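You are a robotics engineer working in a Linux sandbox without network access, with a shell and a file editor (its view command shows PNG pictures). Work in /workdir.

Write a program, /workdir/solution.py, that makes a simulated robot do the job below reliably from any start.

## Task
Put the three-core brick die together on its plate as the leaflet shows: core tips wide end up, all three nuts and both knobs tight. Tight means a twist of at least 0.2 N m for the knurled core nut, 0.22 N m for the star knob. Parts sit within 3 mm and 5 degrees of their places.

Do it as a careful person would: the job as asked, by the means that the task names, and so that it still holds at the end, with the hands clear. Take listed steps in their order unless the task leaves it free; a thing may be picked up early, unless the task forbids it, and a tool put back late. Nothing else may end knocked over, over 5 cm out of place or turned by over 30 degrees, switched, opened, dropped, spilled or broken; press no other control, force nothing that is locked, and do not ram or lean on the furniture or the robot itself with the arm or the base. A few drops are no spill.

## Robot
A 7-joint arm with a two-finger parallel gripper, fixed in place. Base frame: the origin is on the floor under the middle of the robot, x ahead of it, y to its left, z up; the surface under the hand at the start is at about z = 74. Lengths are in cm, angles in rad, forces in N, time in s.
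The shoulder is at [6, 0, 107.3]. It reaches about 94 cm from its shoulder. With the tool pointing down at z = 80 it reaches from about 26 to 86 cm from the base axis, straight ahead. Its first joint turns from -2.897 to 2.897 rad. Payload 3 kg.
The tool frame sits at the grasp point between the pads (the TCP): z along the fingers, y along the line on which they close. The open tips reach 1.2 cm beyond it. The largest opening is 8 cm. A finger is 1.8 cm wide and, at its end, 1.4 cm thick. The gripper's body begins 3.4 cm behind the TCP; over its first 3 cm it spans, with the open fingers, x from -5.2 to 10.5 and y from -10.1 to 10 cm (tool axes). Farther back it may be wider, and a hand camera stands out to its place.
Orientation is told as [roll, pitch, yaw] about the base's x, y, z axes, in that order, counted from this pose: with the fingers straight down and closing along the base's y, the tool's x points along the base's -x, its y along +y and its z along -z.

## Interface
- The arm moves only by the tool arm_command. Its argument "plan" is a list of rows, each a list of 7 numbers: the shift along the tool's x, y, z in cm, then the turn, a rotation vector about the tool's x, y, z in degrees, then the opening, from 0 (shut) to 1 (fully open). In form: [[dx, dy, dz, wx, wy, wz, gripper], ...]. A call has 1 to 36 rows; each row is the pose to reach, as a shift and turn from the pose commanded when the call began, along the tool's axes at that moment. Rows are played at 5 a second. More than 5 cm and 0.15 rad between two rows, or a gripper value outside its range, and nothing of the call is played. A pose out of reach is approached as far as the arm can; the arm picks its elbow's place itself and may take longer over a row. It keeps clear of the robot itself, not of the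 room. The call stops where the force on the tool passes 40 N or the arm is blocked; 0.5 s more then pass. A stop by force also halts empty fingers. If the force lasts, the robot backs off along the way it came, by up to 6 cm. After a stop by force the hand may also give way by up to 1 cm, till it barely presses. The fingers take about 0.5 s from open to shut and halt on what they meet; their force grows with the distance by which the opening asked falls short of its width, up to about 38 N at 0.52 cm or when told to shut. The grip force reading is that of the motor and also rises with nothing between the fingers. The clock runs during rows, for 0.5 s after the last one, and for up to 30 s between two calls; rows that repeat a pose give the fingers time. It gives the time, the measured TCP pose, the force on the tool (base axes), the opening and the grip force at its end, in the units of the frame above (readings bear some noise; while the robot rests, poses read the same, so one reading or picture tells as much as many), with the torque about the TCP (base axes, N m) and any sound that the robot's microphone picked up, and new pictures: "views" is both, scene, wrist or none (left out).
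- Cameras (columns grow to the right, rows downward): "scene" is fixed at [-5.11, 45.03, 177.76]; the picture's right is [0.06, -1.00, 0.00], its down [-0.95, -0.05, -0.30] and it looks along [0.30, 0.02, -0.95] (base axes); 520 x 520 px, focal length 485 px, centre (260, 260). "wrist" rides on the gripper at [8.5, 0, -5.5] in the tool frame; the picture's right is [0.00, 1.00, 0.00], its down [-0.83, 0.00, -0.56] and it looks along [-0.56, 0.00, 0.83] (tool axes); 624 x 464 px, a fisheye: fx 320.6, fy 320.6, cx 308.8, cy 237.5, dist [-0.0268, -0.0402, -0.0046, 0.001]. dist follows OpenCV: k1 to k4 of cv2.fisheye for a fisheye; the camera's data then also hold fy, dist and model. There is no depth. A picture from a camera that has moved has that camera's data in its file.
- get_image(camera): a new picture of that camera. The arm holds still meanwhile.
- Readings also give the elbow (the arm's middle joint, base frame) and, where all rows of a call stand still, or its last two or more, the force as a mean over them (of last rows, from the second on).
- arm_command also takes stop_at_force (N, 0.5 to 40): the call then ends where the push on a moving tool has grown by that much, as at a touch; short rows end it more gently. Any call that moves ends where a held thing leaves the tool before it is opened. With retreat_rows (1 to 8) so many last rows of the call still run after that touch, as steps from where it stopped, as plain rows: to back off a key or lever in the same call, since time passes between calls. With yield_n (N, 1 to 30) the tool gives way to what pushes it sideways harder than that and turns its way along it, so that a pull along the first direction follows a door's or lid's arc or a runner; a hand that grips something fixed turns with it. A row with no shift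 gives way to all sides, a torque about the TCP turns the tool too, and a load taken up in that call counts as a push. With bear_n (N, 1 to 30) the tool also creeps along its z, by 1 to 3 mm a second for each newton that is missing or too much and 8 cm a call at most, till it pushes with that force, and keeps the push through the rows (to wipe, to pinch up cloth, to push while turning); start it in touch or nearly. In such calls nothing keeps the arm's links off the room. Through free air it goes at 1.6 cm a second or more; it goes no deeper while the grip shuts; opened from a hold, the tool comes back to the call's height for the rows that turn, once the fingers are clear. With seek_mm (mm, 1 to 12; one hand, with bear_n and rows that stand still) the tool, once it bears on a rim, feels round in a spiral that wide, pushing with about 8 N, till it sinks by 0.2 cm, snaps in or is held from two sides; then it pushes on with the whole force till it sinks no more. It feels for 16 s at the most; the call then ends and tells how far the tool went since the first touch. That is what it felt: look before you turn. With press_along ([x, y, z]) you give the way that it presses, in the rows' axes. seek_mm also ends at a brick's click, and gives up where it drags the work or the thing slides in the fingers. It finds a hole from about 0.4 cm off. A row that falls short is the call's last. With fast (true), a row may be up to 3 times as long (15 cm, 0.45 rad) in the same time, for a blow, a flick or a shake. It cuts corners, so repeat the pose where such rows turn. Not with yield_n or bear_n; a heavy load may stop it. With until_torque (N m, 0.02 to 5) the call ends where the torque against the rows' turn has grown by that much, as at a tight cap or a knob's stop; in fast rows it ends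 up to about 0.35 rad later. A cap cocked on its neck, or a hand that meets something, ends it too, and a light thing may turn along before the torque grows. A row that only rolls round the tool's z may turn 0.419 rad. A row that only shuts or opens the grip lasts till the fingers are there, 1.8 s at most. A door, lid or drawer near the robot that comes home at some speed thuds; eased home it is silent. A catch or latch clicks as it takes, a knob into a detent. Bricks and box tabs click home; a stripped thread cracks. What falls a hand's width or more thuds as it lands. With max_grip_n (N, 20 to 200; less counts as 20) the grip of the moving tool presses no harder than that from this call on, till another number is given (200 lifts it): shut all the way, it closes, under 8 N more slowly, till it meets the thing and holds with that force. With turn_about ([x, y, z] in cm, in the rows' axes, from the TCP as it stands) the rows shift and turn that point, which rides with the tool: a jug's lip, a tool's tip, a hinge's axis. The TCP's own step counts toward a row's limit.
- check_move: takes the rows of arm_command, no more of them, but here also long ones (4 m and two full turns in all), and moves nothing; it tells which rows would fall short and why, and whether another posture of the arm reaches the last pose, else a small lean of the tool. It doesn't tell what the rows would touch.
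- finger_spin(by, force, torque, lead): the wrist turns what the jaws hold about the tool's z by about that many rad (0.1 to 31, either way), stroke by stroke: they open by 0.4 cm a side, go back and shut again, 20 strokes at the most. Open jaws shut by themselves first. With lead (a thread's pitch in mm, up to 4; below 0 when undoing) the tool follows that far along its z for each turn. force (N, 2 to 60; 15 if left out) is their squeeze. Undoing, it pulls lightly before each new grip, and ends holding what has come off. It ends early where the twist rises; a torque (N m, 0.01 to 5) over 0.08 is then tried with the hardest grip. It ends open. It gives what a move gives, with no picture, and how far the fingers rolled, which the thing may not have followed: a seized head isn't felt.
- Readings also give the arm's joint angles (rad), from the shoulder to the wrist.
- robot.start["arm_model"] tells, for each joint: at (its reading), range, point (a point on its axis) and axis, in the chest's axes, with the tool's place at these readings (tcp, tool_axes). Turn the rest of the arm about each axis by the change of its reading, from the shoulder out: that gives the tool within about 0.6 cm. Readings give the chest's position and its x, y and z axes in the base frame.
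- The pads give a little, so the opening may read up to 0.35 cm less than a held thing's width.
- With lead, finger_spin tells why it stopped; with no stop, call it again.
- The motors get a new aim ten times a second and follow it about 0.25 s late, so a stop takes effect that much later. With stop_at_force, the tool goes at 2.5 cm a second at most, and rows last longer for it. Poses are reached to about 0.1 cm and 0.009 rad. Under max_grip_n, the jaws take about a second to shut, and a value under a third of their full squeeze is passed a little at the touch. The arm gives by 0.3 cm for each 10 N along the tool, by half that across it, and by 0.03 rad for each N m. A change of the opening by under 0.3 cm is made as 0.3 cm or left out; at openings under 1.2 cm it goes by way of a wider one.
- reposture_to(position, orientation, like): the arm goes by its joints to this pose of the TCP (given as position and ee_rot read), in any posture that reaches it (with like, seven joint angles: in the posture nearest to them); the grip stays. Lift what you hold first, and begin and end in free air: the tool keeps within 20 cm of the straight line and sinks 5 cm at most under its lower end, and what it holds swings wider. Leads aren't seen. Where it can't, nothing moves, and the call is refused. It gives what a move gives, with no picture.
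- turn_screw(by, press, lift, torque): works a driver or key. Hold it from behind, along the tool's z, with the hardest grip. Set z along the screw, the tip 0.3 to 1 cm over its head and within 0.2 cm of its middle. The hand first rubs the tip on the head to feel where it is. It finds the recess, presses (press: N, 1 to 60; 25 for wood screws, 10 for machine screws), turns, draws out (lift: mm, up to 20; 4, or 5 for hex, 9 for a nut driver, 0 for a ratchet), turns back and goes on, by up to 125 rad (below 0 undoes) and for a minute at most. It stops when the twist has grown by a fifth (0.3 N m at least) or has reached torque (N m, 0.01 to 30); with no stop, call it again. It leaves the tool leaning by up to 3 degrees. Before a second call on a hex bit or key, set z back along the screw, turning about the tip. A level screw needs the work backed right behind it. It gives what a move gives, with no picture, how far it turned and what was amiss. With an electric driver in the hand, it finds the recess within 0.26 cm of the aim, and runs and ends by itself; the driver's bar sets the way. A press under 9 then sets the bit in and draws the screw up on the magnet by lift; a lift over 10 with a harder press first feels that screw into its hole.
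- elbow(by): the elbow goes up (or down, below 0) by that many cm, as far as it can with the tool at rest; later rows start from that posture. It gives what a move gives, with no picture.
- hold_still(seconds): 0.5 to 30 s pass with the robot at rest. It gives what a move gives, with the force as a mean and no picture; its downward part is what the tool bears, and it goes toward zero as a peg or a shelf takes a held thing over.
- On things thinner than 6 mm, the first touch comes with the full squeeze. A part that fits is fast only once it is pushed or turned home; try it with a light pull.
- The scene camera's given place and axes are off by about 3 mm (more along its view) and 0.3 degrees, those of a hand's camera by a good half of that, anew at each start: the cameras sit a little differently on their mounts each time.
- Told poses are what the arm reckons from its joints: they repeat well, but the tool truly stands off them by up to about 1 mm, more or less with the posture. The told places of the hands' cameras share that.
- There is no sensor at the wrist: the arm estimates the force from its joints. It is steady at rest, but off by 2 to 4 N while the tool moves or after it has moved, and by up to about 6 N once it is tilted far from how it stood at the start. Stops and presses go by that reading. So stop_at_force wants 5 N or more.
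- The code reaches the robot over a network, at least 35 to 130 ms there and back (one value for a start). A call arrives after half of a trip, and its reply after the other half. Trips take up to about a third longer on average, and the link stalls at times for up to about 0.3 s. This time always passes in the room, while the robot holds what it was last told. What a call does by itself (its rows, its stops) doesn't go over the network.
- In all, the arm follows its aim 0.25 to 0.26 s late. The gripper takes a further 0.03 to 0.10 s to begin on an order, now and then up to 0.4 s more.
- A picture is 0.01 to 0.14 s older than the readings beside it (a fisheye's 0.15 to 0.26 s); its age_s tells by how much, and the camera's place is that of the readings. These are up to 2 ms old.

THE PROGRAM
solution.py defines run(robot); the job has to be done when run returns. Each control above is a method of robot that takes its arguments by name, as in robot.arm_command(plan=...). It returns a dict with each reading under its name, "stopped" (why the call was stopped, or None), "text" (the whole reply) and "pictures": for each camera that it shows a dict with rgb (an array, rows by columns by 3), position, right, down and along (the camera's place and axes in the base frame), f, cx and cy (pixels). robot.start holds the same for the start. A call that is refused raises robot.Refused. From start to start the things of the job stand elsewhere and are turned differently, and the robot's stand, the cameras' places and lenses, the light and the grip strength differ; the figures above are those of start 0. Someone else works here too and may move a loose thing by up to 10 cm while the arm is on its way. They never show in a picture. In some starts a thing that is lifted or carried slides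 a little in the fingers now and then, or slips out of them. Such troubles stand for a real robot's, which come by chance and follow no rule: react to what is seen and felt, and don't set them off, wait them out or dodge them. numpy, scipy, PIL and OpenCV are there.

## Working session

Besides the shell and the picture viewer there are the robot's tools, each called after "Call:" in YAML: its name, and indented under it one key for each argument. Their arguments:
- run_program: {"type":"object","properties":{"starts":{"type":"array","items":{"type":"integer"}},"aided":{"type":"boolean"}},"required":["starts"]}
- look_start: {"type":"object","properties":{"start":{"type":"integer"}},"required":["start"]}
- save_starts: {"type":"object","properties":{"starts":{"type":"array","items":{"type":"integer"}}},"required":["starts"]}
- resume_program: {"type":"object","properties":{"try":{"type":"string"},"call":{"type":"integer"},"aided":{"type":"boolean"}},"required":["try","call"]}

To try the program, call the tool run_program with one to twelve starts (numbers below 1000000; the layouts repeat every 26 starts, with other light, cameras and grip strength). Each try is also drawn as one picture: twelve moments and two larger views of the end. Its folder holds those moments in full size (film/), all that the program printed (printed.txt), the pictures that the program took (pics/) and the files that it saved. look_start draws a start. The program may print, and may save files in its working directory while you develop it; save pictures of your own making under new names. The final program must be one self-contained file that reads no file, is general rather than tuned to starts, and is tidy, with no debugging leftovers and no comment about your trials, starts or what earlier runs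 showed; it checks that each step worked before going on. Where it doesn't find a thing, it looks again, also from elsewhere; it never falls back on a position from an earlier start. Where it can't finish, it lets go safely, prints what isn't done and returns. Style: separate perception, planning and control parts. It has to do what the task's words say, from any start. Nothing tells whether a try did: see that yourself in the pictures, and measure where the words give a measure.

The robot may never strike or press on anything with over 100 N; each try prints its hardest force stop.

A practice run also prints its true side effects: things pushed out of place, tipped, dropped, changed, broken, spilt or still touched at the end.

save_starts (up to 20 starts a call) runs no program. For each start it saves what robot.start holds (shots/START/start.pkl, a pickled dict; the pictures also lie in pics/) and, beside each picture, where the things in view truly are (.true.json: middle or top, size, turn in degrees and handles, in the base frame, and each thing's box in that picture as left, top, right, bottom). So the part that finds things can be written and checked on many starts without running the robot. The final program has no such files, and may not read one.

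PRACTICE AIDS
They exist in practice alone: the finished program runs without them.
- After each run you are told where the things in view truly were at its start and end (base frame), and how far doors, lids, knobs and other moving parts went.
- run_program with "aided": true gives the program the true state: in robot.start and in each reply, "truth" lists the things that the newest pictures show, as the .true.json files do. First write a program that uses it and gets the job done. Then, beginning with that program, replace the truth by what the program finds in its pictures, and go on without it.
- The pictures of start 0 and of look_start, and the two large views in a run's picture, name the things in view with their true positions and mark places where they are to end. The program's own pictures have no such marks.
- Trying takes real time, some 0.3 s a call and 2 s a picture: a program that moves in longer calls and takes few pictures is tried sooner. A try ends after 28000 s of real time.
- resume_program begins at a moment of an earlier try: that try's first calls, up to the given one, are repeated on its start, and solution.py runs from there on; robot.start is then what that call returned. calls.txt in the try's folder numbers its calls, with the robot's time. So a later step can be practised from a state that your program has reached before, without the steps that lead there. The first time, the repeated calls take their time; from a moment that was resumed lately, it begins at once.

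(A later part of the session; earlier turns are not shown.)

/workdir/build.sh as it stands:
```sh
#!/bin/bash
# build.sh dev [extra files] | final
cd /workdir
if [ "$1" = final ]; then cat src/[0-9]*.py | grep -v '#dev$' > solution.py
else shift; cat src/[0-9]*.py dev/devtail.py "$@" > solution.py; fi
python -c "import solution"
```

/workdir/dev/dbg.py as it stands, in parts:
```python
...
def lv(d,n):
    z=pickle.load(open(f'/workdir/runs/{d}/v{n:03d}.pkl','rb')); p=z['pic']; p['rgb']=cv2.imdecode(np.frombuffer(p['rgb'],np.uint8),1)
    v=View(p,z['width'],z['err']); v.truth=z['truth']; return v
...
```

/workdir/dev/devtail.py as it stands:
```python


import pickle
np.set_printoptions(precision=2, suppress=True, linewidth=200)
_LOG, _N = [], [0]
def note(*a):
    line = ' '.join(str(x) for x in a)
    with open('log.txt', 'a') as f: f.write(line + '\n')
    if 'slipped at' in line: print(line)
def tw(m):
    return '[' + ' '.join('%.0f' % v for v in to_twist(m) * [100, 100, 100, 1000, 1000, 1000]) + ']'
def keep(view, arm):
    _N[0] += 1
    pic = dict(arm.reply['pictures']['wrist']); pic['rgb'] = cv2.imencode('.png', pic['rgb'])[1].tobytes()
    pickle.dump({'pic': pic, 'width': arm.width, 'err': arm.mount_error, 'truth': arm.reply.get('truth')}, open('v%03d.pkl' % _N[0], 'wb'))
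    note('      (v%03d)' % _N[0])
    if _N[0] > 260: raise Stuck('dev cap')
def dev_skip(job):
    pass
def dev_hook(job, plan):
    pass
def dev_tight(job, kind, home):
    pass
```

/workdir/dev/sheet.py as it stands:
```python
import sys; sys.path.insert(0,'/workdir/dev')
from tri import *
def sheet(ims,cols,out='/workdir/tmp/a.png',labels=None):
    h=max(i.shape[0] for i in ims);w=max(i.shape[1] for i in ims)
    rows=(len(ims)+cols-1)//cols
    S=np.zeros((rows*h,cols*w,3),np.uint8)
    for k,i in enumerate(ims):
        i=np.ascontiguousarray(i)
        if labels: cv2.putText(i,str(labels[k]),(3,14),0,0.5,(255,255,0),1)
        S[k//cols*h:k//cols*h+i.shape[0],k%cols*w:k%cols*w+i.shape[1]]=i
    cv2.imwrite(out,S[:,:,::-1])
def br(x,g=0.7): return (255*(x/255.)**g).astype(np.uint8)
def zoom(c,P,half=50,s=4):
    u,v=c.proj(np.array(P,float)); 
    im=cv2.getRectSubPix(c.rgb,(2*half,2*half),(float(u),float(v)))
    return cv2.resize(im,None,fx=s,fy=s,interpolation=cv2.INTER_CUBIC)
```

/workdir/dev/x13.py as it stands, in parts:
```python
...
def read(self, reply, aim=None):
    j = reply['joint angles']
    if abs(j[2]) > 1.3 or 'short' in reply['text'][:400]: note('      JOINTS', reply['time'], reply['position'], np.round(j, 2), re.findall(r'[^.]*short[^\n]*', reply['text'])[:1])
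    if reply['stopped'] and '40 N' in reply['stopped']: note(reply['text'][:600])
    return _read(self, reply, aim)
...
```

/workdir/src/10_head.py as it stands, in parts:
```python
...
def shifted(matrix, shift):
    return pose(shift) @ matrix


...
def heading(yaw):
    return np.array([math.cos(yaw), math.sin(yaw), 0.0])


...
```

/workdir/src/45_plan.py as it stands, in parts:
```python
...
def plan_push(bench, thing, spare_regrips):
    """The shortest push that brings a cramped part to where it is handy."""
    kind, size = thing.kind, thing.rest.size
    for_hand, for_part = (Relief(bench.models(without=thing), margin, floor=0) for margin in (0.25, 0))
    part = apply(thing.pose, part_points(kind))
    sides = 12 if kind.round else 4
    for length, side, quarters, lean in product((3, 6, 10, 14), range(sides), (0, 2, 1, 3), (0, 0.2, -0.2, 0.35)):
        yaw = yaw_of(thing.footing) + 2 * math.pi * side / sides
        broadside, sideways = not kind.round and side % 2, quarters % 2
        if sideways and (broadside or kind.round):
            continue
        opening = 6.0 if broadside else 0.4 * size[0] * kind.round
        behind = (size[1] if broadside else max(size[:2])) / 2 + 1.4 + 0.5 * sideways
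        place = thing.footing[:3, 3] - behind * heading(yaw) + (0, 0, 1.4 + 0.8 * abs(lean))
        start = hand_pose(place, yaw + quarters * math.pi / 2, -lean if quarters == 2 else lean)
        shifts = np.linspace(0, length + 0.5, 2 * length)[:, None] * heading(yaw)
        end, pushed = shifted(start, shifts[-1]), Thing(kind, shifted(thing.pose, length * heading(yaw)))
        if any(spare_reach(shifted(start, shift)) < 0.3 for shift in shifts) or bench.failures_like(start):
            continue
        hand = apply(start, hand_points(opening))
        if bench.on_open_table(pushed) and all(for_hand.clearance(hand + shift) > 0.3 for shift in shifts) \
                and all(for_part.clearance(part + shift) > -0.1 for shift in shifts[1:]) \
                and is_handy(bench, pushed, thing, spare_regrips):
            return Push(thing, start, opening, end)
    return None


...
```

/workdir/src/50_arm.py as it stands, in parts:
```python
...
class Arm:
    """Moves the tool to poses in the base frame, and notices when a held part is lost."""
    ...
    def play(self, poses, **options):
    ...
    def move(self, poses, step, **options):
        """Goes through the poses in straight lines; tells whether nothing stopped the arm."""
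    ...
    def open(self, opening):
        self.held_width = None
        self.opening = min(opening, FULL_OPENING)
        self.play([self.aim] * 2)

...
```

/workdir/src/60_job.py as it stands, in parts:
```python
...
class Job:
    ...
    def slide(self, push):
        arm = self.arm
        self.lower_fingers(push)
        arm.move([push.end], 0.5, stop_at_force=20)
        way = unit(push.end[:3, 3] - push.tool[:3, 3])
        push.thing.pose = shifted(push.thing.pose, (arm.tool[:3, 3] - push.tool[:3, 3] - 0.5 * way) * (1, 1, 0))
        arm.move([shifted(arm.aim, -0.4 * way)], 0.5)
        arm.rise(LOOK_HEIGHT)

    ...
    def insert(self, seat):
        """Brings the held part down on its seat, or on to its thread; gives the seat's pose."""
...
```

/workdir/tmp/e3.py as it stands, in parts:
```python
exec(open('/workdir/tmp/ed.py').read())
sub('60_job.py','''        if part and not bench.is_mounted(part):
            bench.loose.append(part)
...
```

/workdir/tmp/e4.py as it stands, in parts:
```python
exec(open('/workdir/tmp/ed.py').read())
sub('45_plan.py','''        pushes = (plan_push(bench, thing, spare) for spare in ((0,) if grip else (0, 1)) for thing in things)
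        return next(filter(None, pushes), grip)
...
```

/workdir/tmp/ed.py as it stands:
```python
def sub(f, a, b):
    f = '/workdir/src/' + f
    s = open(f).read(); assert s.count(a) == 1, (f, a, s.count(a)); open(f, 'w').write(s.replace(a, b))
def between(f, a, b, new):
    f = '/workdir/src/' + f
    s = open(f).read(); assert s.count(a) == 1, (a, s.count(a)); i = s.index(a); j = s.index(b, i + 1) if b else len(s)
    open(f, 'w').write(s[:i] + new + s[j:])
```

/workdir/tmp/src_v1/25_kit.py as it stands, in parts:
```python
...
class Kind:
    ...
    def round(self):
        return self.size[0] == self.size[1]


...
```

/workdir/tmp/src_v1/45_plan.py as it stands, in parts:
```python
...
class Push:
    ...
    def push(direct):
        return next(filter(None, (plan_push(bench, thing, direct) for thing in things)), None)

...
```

```bash
cd /workdir; dev/lg.sh 025_start8 025_start11 025_start12 025_start9; grep -n -B14 -A22 "40 N" runs/025_start12/log.txt | cut -c1-260 | head -90
```

```text
== 025_start8
 S S S S S
bridge t74: d0.06 s0.74
clamp bar t107: PUSH d0.10 s0.98
clamp bar t160: PUSH PUSH d0.13 s0.95
== 025_start11
 S S S
bridge t54: d0.08 s0.71
clamp bar t85: G(rest0,1) ASIDE0 ASIDE0 d0.10 s0.96
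clamp bar t149: PUSH d0.08 s0.95
== 025_start12
 S S S S S S S S
bridge t111: d0.03 s0.70
clamp bar t144: PUSH PUSH F40 F40 F40 PUSH PUSH d0.10 s0.94
clamp bar t257: PUSH SLID(0.86>1.00 [2 1 -2 -1 9 2]) d0.13 s0.96
== 025_start9
 S S S S
bridge t66: d0.03 s0.75
clamp bar t97: d0.07 s0.98
clamp bar t130: d0.03 s1.00
47-      (v021)
48-      seen (1.0, 0, array([0., 0., 0.]))
49-time: 191.9
50-position: [28.2, -16.91, 75.66]
51-ee_rot: [0.0, 0.351, 0.796]
52-ft_force: [-0.8, 0.9, 1.0]
53-torque: [-0.33, -0.1, 0.02]
54-gripper_width: 0.0
55-gripper_force: 0.0
56-joint angles: [-0.405, 0.255, -0.26, 2.841, -1.255, 0.298, -0.208]
57-elbow: [19.6, -8.11, 135.91]
58-joints allow a turn about the tool's z of: [4.014, -3.491]
59-chest position: [0.01, 0.02, 107.3]
60-chest axes: [[1.0, 0.0, 0.0], [0.0, 1.0, 0.0], [0.0, 0.0, 1.0]]
61:stops so far: 1, the hardest at 40 N
62:stopped in row 4: the force on the tool passed its limit at 40 N (the readings are from after the stop); the commanded pose is now the measured
63:      stopped: row 4: the force on the tool passed its limit at 40 N (the readi [28.2, -16.91, 75.66] [-0.8, 0.9, 1.0] 0.0
64-   Push [38.95 -5.87 74.5 ] rest 0 r 33 turn 1.47 [0.2 0. ] open 0.0 regrips 0 cost 0.0
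65-      (v022)
66-      seen (1.0, 0, array([0., 0., 0.]))
67-   Push [41.02 -3.75 74.5 ] rest 0 r 35 turn 1.36 [0.2 0. ] open 0.0 regrips 0 cost 0.0
68-      (v023)
69-      seen (1.0, 0, array([0., 0., 0.]))
70-   Grip [45.14  0.5  74.5 ] rest 0 r 39 turn 0.79 [0. 0.] open 4.0 regrips 0 cost 1.1
71-      (v024)
72-      seen (0.98, 0, array([ 0.42, -0.57, -0.01]))
73-      (v025)
74-      at part 0.98 0.99 [1 -0 1 -0 0 0]
75-      width 1.78 1.8
76-      (v026)
77-      in hand clamp bar firm 0.99 [-0 -0 -1 0 -0 -2]
78-      plate 0.81 447 [-3 -6 -2 0 1 -2]
79-      down 0.10 [1.0, -1.3, 2.6] [-0.02 -0.04  0.1 ]
80-      (v027)
81-      plate 0.67 727 [1 -1 -0 0 0 -2]
82-      sits 0.94 121 [-1 -3 5 0 1 2]
83-clamp bar [ 0.  -6.9] t 257.3
84-   Push [ 35.42 -14.98  74.5 ] rest 0 r 33 turn 2.85 [0.2 0. ] open 6.0 regrips 0 cost 0.0
85-      (v028)
```

```bash
cd /workdir && sed -n 38,48p runs/025_start12/log.txt | cut -c1-200; sed -n 62,80p runs/025_start12/calls.txt | cut -c1-200; cat > dev/t1.py <<'E'
import sys; sys.path.insert(0,'/workdir/dev')
from dbg import *
ims=[]
for n in (19,20,21,22,23,24):
    v=lv('025_start12',n); ims.append(br(v.rgb,0.7)); print(n,[(t['centre'],t['yaw'],t['tilt']) for t in v.truth if 'clamp' in t['name']])
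sheet(ims,3)
E
python dev/t1.py
```

```text
      sits 0.70 252 [3 -4 3 2 0 0]
clamp bar [0.  6.9] t 144.8
   Push [ 28.8  -16.18  74.51] rest 0 r 28 turn 0.43 [0.2 0. ] open 0.0 regrips 0 cost 0.0
      (v019)
      seen (1.07, 0, array([ 0.03, -0.05,  0.01]))
   Grip [38.37 -6.09 74.52] rest 0 r 33 turn 1.00 [0. 0.] open 2.8 regrips 0 cost 2.3
      (v020)
      seen (1.0, 0, array([ 0.14, -0.19, -0.02]))
   Push [38.5  -6.28 74.5 ] rest 0 r 33 turn 1.49 [0.35 0.  ] open 0.0 regrips 0 cost 0.0
      (v021)
      seen (1.0, 0, array([0., 0., 0.]))
62 205.2 s arm_command
63 208.0 s arm_command
64 210.0 s arm_command
65 210.8 s arm_command
66 212.4 s arm_command
67 215.5 s arm_command
68 216.5 s arm_command
69 218.5 s arm_command
70 221.2 s arm_command
71 224.4 s arm_command
72 225.2 s arm_command
73 226.5 s arm_command
74 229.8 s arm_command
75 230.7 s arm_command
76 232.5 s arm_command
77 235.1 s arm_command
78 236.0 s arm_command
79 237.5 s arm_command
80 245.4 s arm_command
19 [([28.8, -16.2, 74.5], -133.0, 0), ([35.4, -15.0, 74.5], -135.0, 0)]
20 [([38.5, -6.3, 74.5], -134.0, 0), ([35.4, -15.0, 74.5], -135.0, 0)]
21 [([38.5, -6.3, 74.5], -134.0, 0), ([35.4, -15.0, 74.5], -135.0, 0)]
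22 [([38.9, -6.1, 74.5], -135.0, 0), ([35.4, -15.0, 74.5], -135.0, 0)]
23 [([41.4, -4.3, 74.5], -137.0, 0), ([35.4, -15.0, 74.5], -135.0, 0)]
24 [([45.6, -0.1, 74.5], -137.0, 0), ([35.4, -15.0, 74.5], -135.0, 0)]
```

View /workdir/tmp/a.png

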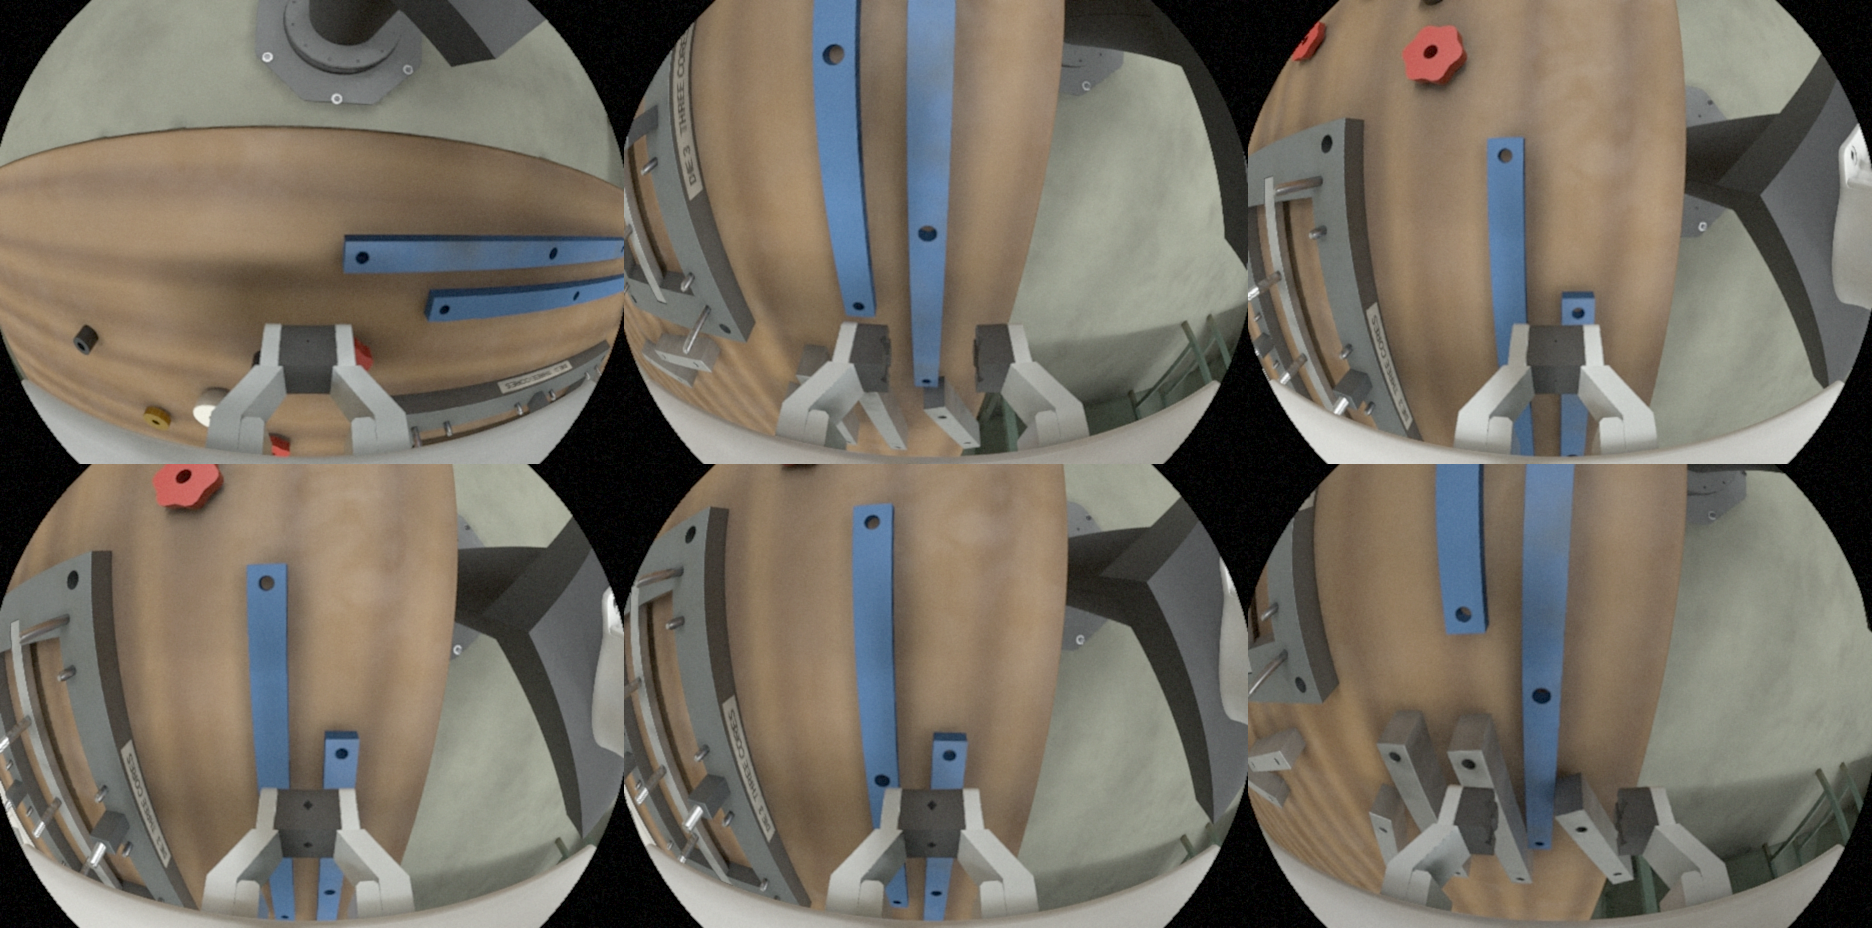

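```bash
cd /workdir && grep -h -A3 "Push" runs/02[2-5]*/log.txt runs/01[5-9]*/log.txt | grep -E "Push|stopped|time:" | cut -c1-120; grep -n "def finger_blocks" -A14 src/20_shapes.py
```

```text
   Push [ 28.78 -16.24  74.5 ] rest 0 r 28 turn 1.98 [-0.35  0.  ] open 0.0 regrips 0 cost 0.0
   Push [ 32.86 -11.87  74.5 ] rest 0 r 29 turn 1.79 [-0.35 -0.  ] open 0.0 regrips 0 cost 0.0
   Push [ 31.88 -19.02  74.5 ] rest 0 r 32 turn -0.15 [0. 0.] open 6.0 regrips 0 cost 0.0
   Push [ 32.75 -18.13  74.52] rest 0 r 32 turn -0.18 [0. 0.] open 6.0 regrips 0 cost 0.0
   Push [ 33.58 -17.76  74.5 ] rest 0 r 33 turn 2.95 [0.2 0. ] open 6.0 regrips 0 cost 0.0
   Push [ 28.79 -16.18  74.51] rest 0 r 28 turn 1.98 [-0.35  0.  ] open 0.0 regrips 0 cost 0.0
time: 154.3
   Push [ 29.3  -15.56  74.51] rest 0 r 28 turn 1.96 [0. 0.] open 0.0 regrips 0 cost 0.0
time: 167.9
   Push [ 30.71 -14.2   74.51] rest 0 r 28 turn 1.89 [-0.35  0.  ] open 0.0 regrips 0 cost 0.0
   Push [ 34.56 -10.09  74.51] rest 0 r 30 turn 1.69 [-0.35  0.  ] open 0.0 regrips 0 cost 0.0
   Push [ 35.39 -15.01  74.51] rest 0 r 33 turn 2.85 [ 0.2 -0. ] open 6.0 regrips 0 cost 0.0
   Push [26.14 19.91 74.51] rest 0 r 28 turn 0.02 [0.2 0. ] open 6.0 regrips 0 cost 0.0
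   Push [26.09 19.93 74.51] rest 0 r 28 turn 1.07 [0. 0.] open 0.0 regrips 0 cost 0.0
   Push [35.68  7.51 74.5 ] rest 0 r 31 turn -0.23 [0. 0.] open 6.0 regrips 0 cost 0.0
   Push [32.7   7.55 74.51] rest 0 r 28 turn 1.88 [-0.35  0.  ] open 0.0 regrips 0 cost 0.0
   Push [32.53  7.94 74.51] rest 0 r 28 turn 1.87 [-0.35  0.  ] open 0.0 regrips 0 cost 0.0
   Push [32.62  7.73 74.51] rest 0 r 28 turn -1.28 [0.35 0.  ] open 0.0 regrips 0 cost 0.0
time: 227.1
   Push [ 33.57 -17.78  74.52] rest 0 r 33 turn 2.95 [0.2 0. ] open 6.0 regrips 0 cost 0.0
   Push [ 28.8  -16.18  74.51] rest 0 r 28 turn 0.43 [0.2 0. ] open 0.0 regrips 0 cost 0.0
   Push [38.5  -6.28 74.5 ] rest 0 r 33 turn 1.49 [0.35 0.  ] open 0.0 regrips 0 cost 0.0
time: 191.9
   Push [38.95 -5.87 74.5 ] rest 0 r 33 turn 1.47 [0.2 0. ] open 0.0 regrips 0 cost 0.0
   Push [41.02 -3.75 74.5 ] rest 0 r 35 turn 1.36 [0.2 0. ] open 0.0 regrips 0 cost 0.0
   Push [ 35.42 -14.98  74.5 ] rest 0 r 33 turn 2.85 [0.2 0. ] open 6.0 regrips 0 cost 0.0
   Push [31.75 -1.36 74.5 ] rest 0 r 26 turn -0.56 [0.35 0.  ] open 0.0 regrips 0 cost 0.0
   Push [35.74  7.61 74.5 ] rest 0 r 31 turn -0.23 [0. 0.] open 6.0 regrips 0 cost 0.0
   Push [32.67  7.56 74.51] rest 0 r 28 turn 0.32 [0.2 0. ] open 0.0 regrips 0 cost 0.0
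   Push [23.94 33.83 74.5 ] rest 0 r 38 turn 2.85 [0.2 0. ] open 6.0 regrips 0 cost 0.0
   Push [31.87 33.14 74.52] rest 0 r 42 turn 3.10 [0.2 0. ] open 6.0 regrips 0 cost 0.0
   Push [24.07 33.81 74.51] rest 0 r 38 turn 2.85 [0.2 0. ] open 6.0 regrips 0 cost 0.0
   Push [ 32.83 -18.14  74.5 ] rest 0 r 32 turn 2.96 [0.2 0. ] open 6.0 regrips 0 cost 0.0
   Push [31.75 -1.38 74.5 ] rest 0 r 26 turn 1.03 [0. 0.] open 0.0 regrips 0 cost 0.0
208:def finger_blocks(opening):
209-    blocks = []
210-    for y0, y1, z0, z1, x in ((0, 1.45, -0.9, 1.1, 0.9), (0.9, 2.1, -2.2, -0.9, 1.0),
211-                              (0.9, 2.7, -3.4, -1.6, 1.05)):
212-        y0, y1 = y0 + opening / 2, y1 + opening / 2
213-        blocks += [((-x, y0, z0), (x, y1, z1)), ((-x, -y1, z0), (x, -y0, z1))]
214-    return blocks
215-
216-
217-def hand_shape(opening):
218-    """What the wrist camera sees of the gripper, in the tool frame."""
219-    shape = Shape()
220-    for low, high in [((-3.0, -10, -9), (2.2, 10, -3.4)), *finger_blocks(opening)]:
221-        shape.add_block(low, high, edges=False)
222-    return shape
```

```bash
cd /workdir && sed -n 50,62p runs/025_start12/calls.txt; grep -n -B3 -A12 "time: 167.9\|time: 154.3" runs/023_start12/log.txt | cut -c1-160 | grep -v "chest\|elbow\|allow"; grep -n -A12 "time: 227.1" runs/023_start8/log.txt | cut -c1-160 | grep -v "chest\|elbow\|allow"
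```

```text
50 172.7 s arm_command
51 173.6 s arm_command
52 183.2 s arm_command
53 184.2 s arm_command
54 187.8 s arm_command
55 190.6 s arm_command
56 191.9 s arm_command
57 192.9 s arm_command
58 193.7 s arm_command
59 195.2 s arm_command
60 200.7 s arm_command
61 201.7 s arm_command
62 205.2 s arm_command
40-   Push [ 28.79 -16.18  74.51] rest 0 r 28 turn 1.98 [-0.35  0.  ] open 0.0 regrips 0 cost 0.0
41-      (v019)
42-      seen (1.1, 0, array([-0.02, -0.08, -0.  ]))
43:time: 154.3
44-position: [18.81, -26.82, 76.25]
45-ee_rot: [0.009, -0.351, 0.82]
46-ft_force: [0.7, 0.7, 0.9]
47-torque: [-0.12, 0.09, 0.01]
48-gripper_width: 0.0
49-gripper_force: 0.1
50-joint angles: [-0.874, 0.248, -0.23, 2.796, 1.04, 0.447, -2.943]
55-stops so far: 1, the hardest at 40 N
--
74-   Push [ 29.3  -15.56  74.51] rest 0 r 28 turn 1.96 [0. 0.] open 0.0 regrips 0 cost 0.0
75-      (v020)
76-      seen (1.1, 0, array([ 0.02, -0.04, -0.  ]))
77:time: 167.9
78-position: [20.12, -25.34, 76.18]
79-ee_rot: [0.002, -0.353, 0.812]
80-ft_force: [0.8, -0.9, -0.1]
81-torque: [0.01, -0.02, 0.11]
82-gripper_width: 0.0
83-gripper_force: 0.1
84-joint angles: [-0.775, 0.246, -0.257, 2.81, 1.145, 0.443, -2.965]
89-stops so far: 3, the hardest at 40 N
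89:time: 227.1
90-position: [32.53, -7.69, 76.03]
91-ee_rot: [0.0, 0.351, -1.574]
92-ft_force: [-1.5, 0.8, 1.5]
93-torque: [-0.06, -0.12, 0.0]
94-gripper_width: 0.0
95-gripper_force: 0.0
96-joint angles: [0.136, 0.25, -0.368, 2.836, 1.25, 0.456, 0.117]
101-stops so far: 4, the hardest at 56 N
```

```bash
cd /workdir && cat > dev/x15.py <<'E'

def run(robot):
    arm = Arm(robot); arm.opening = 0.0
    print(arm.reply['position'], arm.reply['ee_rot'])
    way = heading(0.796); start = arm.aim
    for k in range(1, 9):
        r = arm.play([shifted(start, 0.25 * k * way)] * 3, views='wrist' if k in (1, 8) else 'none')
        print(k, r['position'], r['ee_rot'], r['ft_force'], r['torque'], r['stopped'] and r['stopped'][:60], np.round(r['joint angles'], 2))
        if r['stopped']: break
    print([t for t in r.get('truth') or [] if 'clamp' in t['name']])
E
./build.sh dev dev/x15.py
```

```text
(no output)
```

Call:
resume_program:
  try: "025_start12"
  call: 55
  aided: true

```text
start 12: the program ran to its end; ended at 200 s after 8 calls; force stops 0; side effects: die strap0 is still touched; picture: runs/026_start12/film.png
truly, at the start (base frame, cm): core bridge middle [39.7, -16.2, 77.1], turned -134.0 degrees; core sleeve middle [21.6, -35.8, 74.9], turned 98.0 degrees; core tip middle [22.4, -42.2, 75.1], turned 112.0 degrees; core sleeve middle [11.2, -46.4, 74.9], turned -21.0 degrees; core tip middle [35.1, -48.8, 75.1], turned -142.0 degrees; core sleeve middle [35.6, -58.8, 74.9], turned -20.0 degrees; core tip middle [27.4, -66.4, 75.1], turned 28.0 degrees; short liner middle [65.2, 0.8, 75.5], turned -153.0 degrees; short liner middle [78.1, -15.9, 75.5], turned 131.0 degrees; short liner middle [49.4, 8.5, 75.5], turned -116.0 degrees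; short liner middle [67.6, -13.8, 75.5], turned -31.0 degrees; long liner middle [54.3, 4.7, 75.5], turned -129.0 degrees; clamp bar middle [28.8, -16.2, 74.5], turned -133.0 degrees; long liner middle [57.6, 1.2, 75.5], turned -134.0 degrees; clamp bar middle [35.4, -15.0, 74.5], turned -135.0 degrees; knurled core nut middle [28.0, -52.6, 74.6], turned 160.0 degrees
truly, at the end (base frame, cm): core bridge middle [48.5, -27.4, 78.0], turned -135.0 degrees; core sleeve middle [21.6, -35.8, 74.9], turned 98.0 degrees; core tip middle [22.4, -42.2, 75.1], turned 112.0 degrees; core sleeve middle [11.2, -46.4, 74.9], turned -21.0 degrees; core tip middle [35.1, -48.8, 75.1], turned -142.0 degrees; core sleeve middle [35.6, -58.8, 74.9], turned -20.0 degrees; core tip middle [27.4, -66.4, 75.1], turned 28.0 degrees; short liner middle [65.2, 0.8, 75.5], turned -153.0 degrees; short liner middle [78.1, -15.9, 75.5], turned 131.0 degrees; short liner middle [51.1, 10.9, 75.5], turned -110.0 degrees; short liner middle [67.6, -13.8, 75.5], turned -31.0 degrees; long liner middle [54.3, 4.7, 75.5], turned -129.0 degrees; clamp bar middle [39.7, -5.6, 74.5], turned -136.0 degrees; long liner middle [57.6, 1.2, 75.5], turned -134.0 degrees; clamp bar middle [35.4, -15.0, 74.5], turned -135.0 degrees; knurled core nut middle [28.0, -52.6, 74.6], turned 160.0 degrees
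[27.42, -17.65, 75.64] [0.0, 0.351, 0.796]
1 [27.55, -17.5, 75.64] [0.0, 0.351, 0.796] [-0.3, 1.4, 0.7] [-0.22, -0.04, 0.08] None [-0.42  0.26 -0.28  2.84 -1.29  0.29 -0.2 ]
2 [27.78, -17.35, 75.64] [0.0, 0.351, 0.796] [1.6, -0.1, -1.3] [-0.07, 0.19, -0.16] None [-0.41  0.26 -0.27  2.84 -1.28  0.29 -0.2 ]
3 [27.86, -17.14, 75.65] [0.0, 0.351, 0.796] [0.7, -0.4, -0.3] [-0.03, 0.11, 0.0] None [-0.41  0.26 -0.27  2.84 -1.27  0.3  -0.2 ]
4 [28.05, -17.02, 75.7] [0.0, 0.351, 0.796] [-1.4, -2.2, 0.6] [-0.21, 0.24, -0.15] None [-0.41  0.25 -0.26  2.84 -1.26  0.3  -0.21]
5 [28.28, -16.73, 75.74] [0.0, 0.351, 0.796] [-1.8, -2.5, 3.1] [-0.06, 0.02, -0.18] None [-0.4   0.25 -0.26  2.84 -1.25  0.3  -0.21]
6 [28.45, -16.59, 75.69] [0.0, 0.351, 0.796] [-1.0, -1.1, 2.2] [-0.11, 0.17, -0.06] None [-0.4   0.25 -0.25  2.84 -1.24  0.3  -0.21]
7 [28.64, -16.4, 75.64] [0.0, 0.351, 0.796] [-0.9, -1.1, 1.9] [-0.2, 0.03, -0.02] None [-0.39  0.25 -0.24  2.84 -1.23  0.3  -0.21]
8 [28.81, -16.25, 75.7] [0.0, 0.351, 0.796] [-1.9, -2.2, 1.9] [-0.01, 0.06, -0.03] None [-0.39  0.25 -0.24  2.84 -1.22  0.31 -0.21]
[{'name': 'clamp bar', 'centre': [39.7, -5.6, 74.5], 'size': [29.0, 1.8, 1.0], 'yaw': -136.0, 'tilt': 0, 'foot_top_z': [74.0, 75.0]}, {'name': 'clamp bar', 'centre': [35.4, -15.0, 74.5], 'size': [29.0, 1.8, 1.0], 'yaw': -135.0, 'tilt': 0, 'foot_top_z': [74.0, 75.0]}]
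```

```bash
cd /workdir && cat > tmp/e5.py <<'E'
exec(open('/workdir/tmp/ed.py').read())
sub('45_plan.py','''        if sideways and (broadside or kind.round):
''','''        if (broadside or kind.round) if sideways else lean > 0.2:
''')
sub('60_job.py','''        arm.move([push.end], 0.5, stop_at_force=20)''','''        arm.move([push.end], 0.3, stop_at_force=20)''')
E
python tmp/e5.py; (timeout 550 python dev/t_clamp.py 6 8 9 12 24 0 1 2 3 19 2>&1 | tail -60)
```

```text
8 [25.7, 30.7] | PUSH14(l0.35 r30) G0(r30) | PUSH4(l0.00 r33) PUSH4(l0.20 r28) G0(r29) 5s
8 [25.4, 30.7] | PUSH10(l0.35 r28) G0(r29) | PUSH4(l0.00 r33) PUSH4(l0.20 r28) G0(r29) 4s
8 [26.8, 30.7] | PUSH10(l0.20 r29) G0(r30) | PUSH4(l0.00 r33) PUSH4(l0.20 r28) G0(r29) 5s
8 [26.2, 30.7] | PUSH10(l0.35 r28) G0(r30) | PUSH4(l0.00 r33) PUSH4(l0.20 r28) G0(r29) 4s
8 [21.8, 30.7] | PUSH4(l0.00 r33) PUSH4(l0.20 r28) G0(r29) | NONE 3s
8 [24.6, 30.7] | G1(r25) G0(r34) | PUSH4(l0.00 r33) PUSH4(l0.20 r28) G0(r29) 5s
9 [29.4, 35.9] | G0(r29) | G0(r36) 0s
9 [28.7, 35.9] | G0(r29) | G0(r36) 0s
9 [29.9, 35.9] | G0(r30) | G0(r36) 0s
9 [28.8, 35.9] | G0(r29) | G0(r36) 0s
9 [27.9, 35.9] | G0(r36) | PUSH4(l0.20 r27) G0(r29) 0s
9 [28.1, 35.9] | G0(r36) | PUSH3(l0.35 r26) G0(r30) 1s
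12 [28.0, 33.0] | PUSH6(l-0.20 r30) G0(r29) | PUSH3(l0.20 r35) G0(r30) 3s
12 [25.8, 33.0] | PUSH11(l0.35 r28) G0(r29) | PUSH3(l0.20 r35) G0(r30) 3s
12 [23.7, 33.0] | PUSH3(l0.20 r35) G0(r30) | PUSH4(l0.20 r28) G1(r25) G0(r32) 2s
12 [26.4, 33.0] | PUSH6(l0.35 r27) G0(r29) | PUSH3(l0.20 r35) G0(r30) 2s
12 [24.8, 33.0] | PUSH3(l0.20 r35) G0(r30) | G1(r26) G0(r32) 2s
12 [28.1, 33.0] | PUSH10(l0.00 r33) G0(r30) | PUSH3(l0.20 r35) G0(r30) 3s
24 [28.3, 41.1] | G0(r41) | PUSH4(l0.00 r32) G0(r29) 0s
24 [28.7, 41.1] | G0(r29) | G0(r41) 0s
24 [28.0, 41.1] | G0(r41) | PUSH4(l0.20 r26) G0(r31) 1s
24 [28.4, 41.1] | G0(r41) | PUSH4(l0.00 r31) G0(r29) 0s
24 [28.6, 41.1] | G0(r29) | G0(r41) 0s
24 [25.9, 41.1] | G0(r41) | PUSH15(l0.20 r32) G0(r28) 1s
0 [38.8, 44.7] | G0(r39) | PUSH3(l0.00 r47) G0(r42) 1s
0 [43.6, 44.7] | PUSH4(l0.00 r53) G0(r42) | PUSH3(l0.00 r47) G0(r42) 2s
0 [32.6, 44.7] | G0(r33) | PUSH3(l0.00 r47) G0(r42) 1s
0 [37.5, 44.7] | G0(r37) | PUSH3(l0.00 r47) G0(r42) 1s
0 [43.7, 44.7] | G1(r46) G0(r38) | PUSH4(l0.20 r46) G0(r41) 1s
0 [41.2, 44.7] | G1(r46) G0(r41) | G0(r56) 1s
1 [32.2, 37.2] | G0(r32) | G0(r37) 0s
1 [29.4, 37.2] | G0(r29) | G0(r37) 0s
1 [28.5, 37.2] | G0(r29) | G0(r37) 0s
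1 [29.0, 37.2] | G0(r29) | G0(r37) 0s
1 [27.9, 37.2] | G0(r37) | PUSH3(l-0.20 r26) G0(r31) 1s
1 [29.8, 37.2] | G0(r30) | G0(r37) 0s
2 [36.0, 41.5] | G0(r36) | PUSH3(l0.00 r44) G0(r42) 1s
2 [32.8, 41.5] | G0(r33) | PUSH3(l0.00 r44) G0(r42) 1s
2 [34.2, 41.5] | G0(r34) | PUSH3(l0.00 r44) G0(r42) 1s
2 [34.0, 41.5] | G0(r34) | PUSH3(l0.00 r44) G0(r42) 1s
2 [37.0, 41.5] | G0(r37) | PUSH3(l0.00 r44) G0(r42) 1s
2 [35.5, 41.5] | G0(r36) | PUSH3(l0.00 r44) G0(r42) 1s
3 [52.6, 48.9] | G0(r53) | G0(r49) 0s
3 [52.6, 46.4] | G0(r46) | G0(r53) 0s
3 [52.6, 45.4] | G0(r45) | G0(r53) 0s
3 [52.6, 46.1] | G0(r46) | G0(r53) 0s
3 [52.6, 43.8] | G0(r44) | G0(r53) 0s
3 [52.6, 51.6] | G0(r53) | PUSH4(l0.00 r54) G0(r49) 1s
19 [28.4, 32.4] | PUSH3(l0.20 r35) G0(r29) | PUSH3(l0.20 r26) G0(r30) 2s
19 [23.7, 32.4] | PUSH3(l0.20 r35) G0(r29) | G1(r24) G0(r33) 2s
19 [23.0, 32.4] | PUSH3(l0.20 r35) G0(r29) | G1(r24) G0(r32) 1s
19 [28.9, 32.4] | G0(r29) | PUSH3(l0.20 r35) G0(r29) 1s
19 [23.4, 32.4] | PUSH3(l0.20 r35) G0(r29) | G1(r24) G0(r32) 1s
19 [29.2, 32.4] | G0(r29) | PUSH3(l0.20 r35) G0(r29) 1s
```

```bash
cd /workdir && cat > tmp/e6.py <<'E'
exec(open('/workdir/tmp/ed.py').read())
sub('45_plan.py','''        if (broadside or kind.round) if sideways else lean > 0.2:
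''','''        if sideways and (broadside or kind.round) or not sideways and lean > 0.2:
''')
E
python tmp/e6.py; ./build.sh dev
```

```text
(no output)
```

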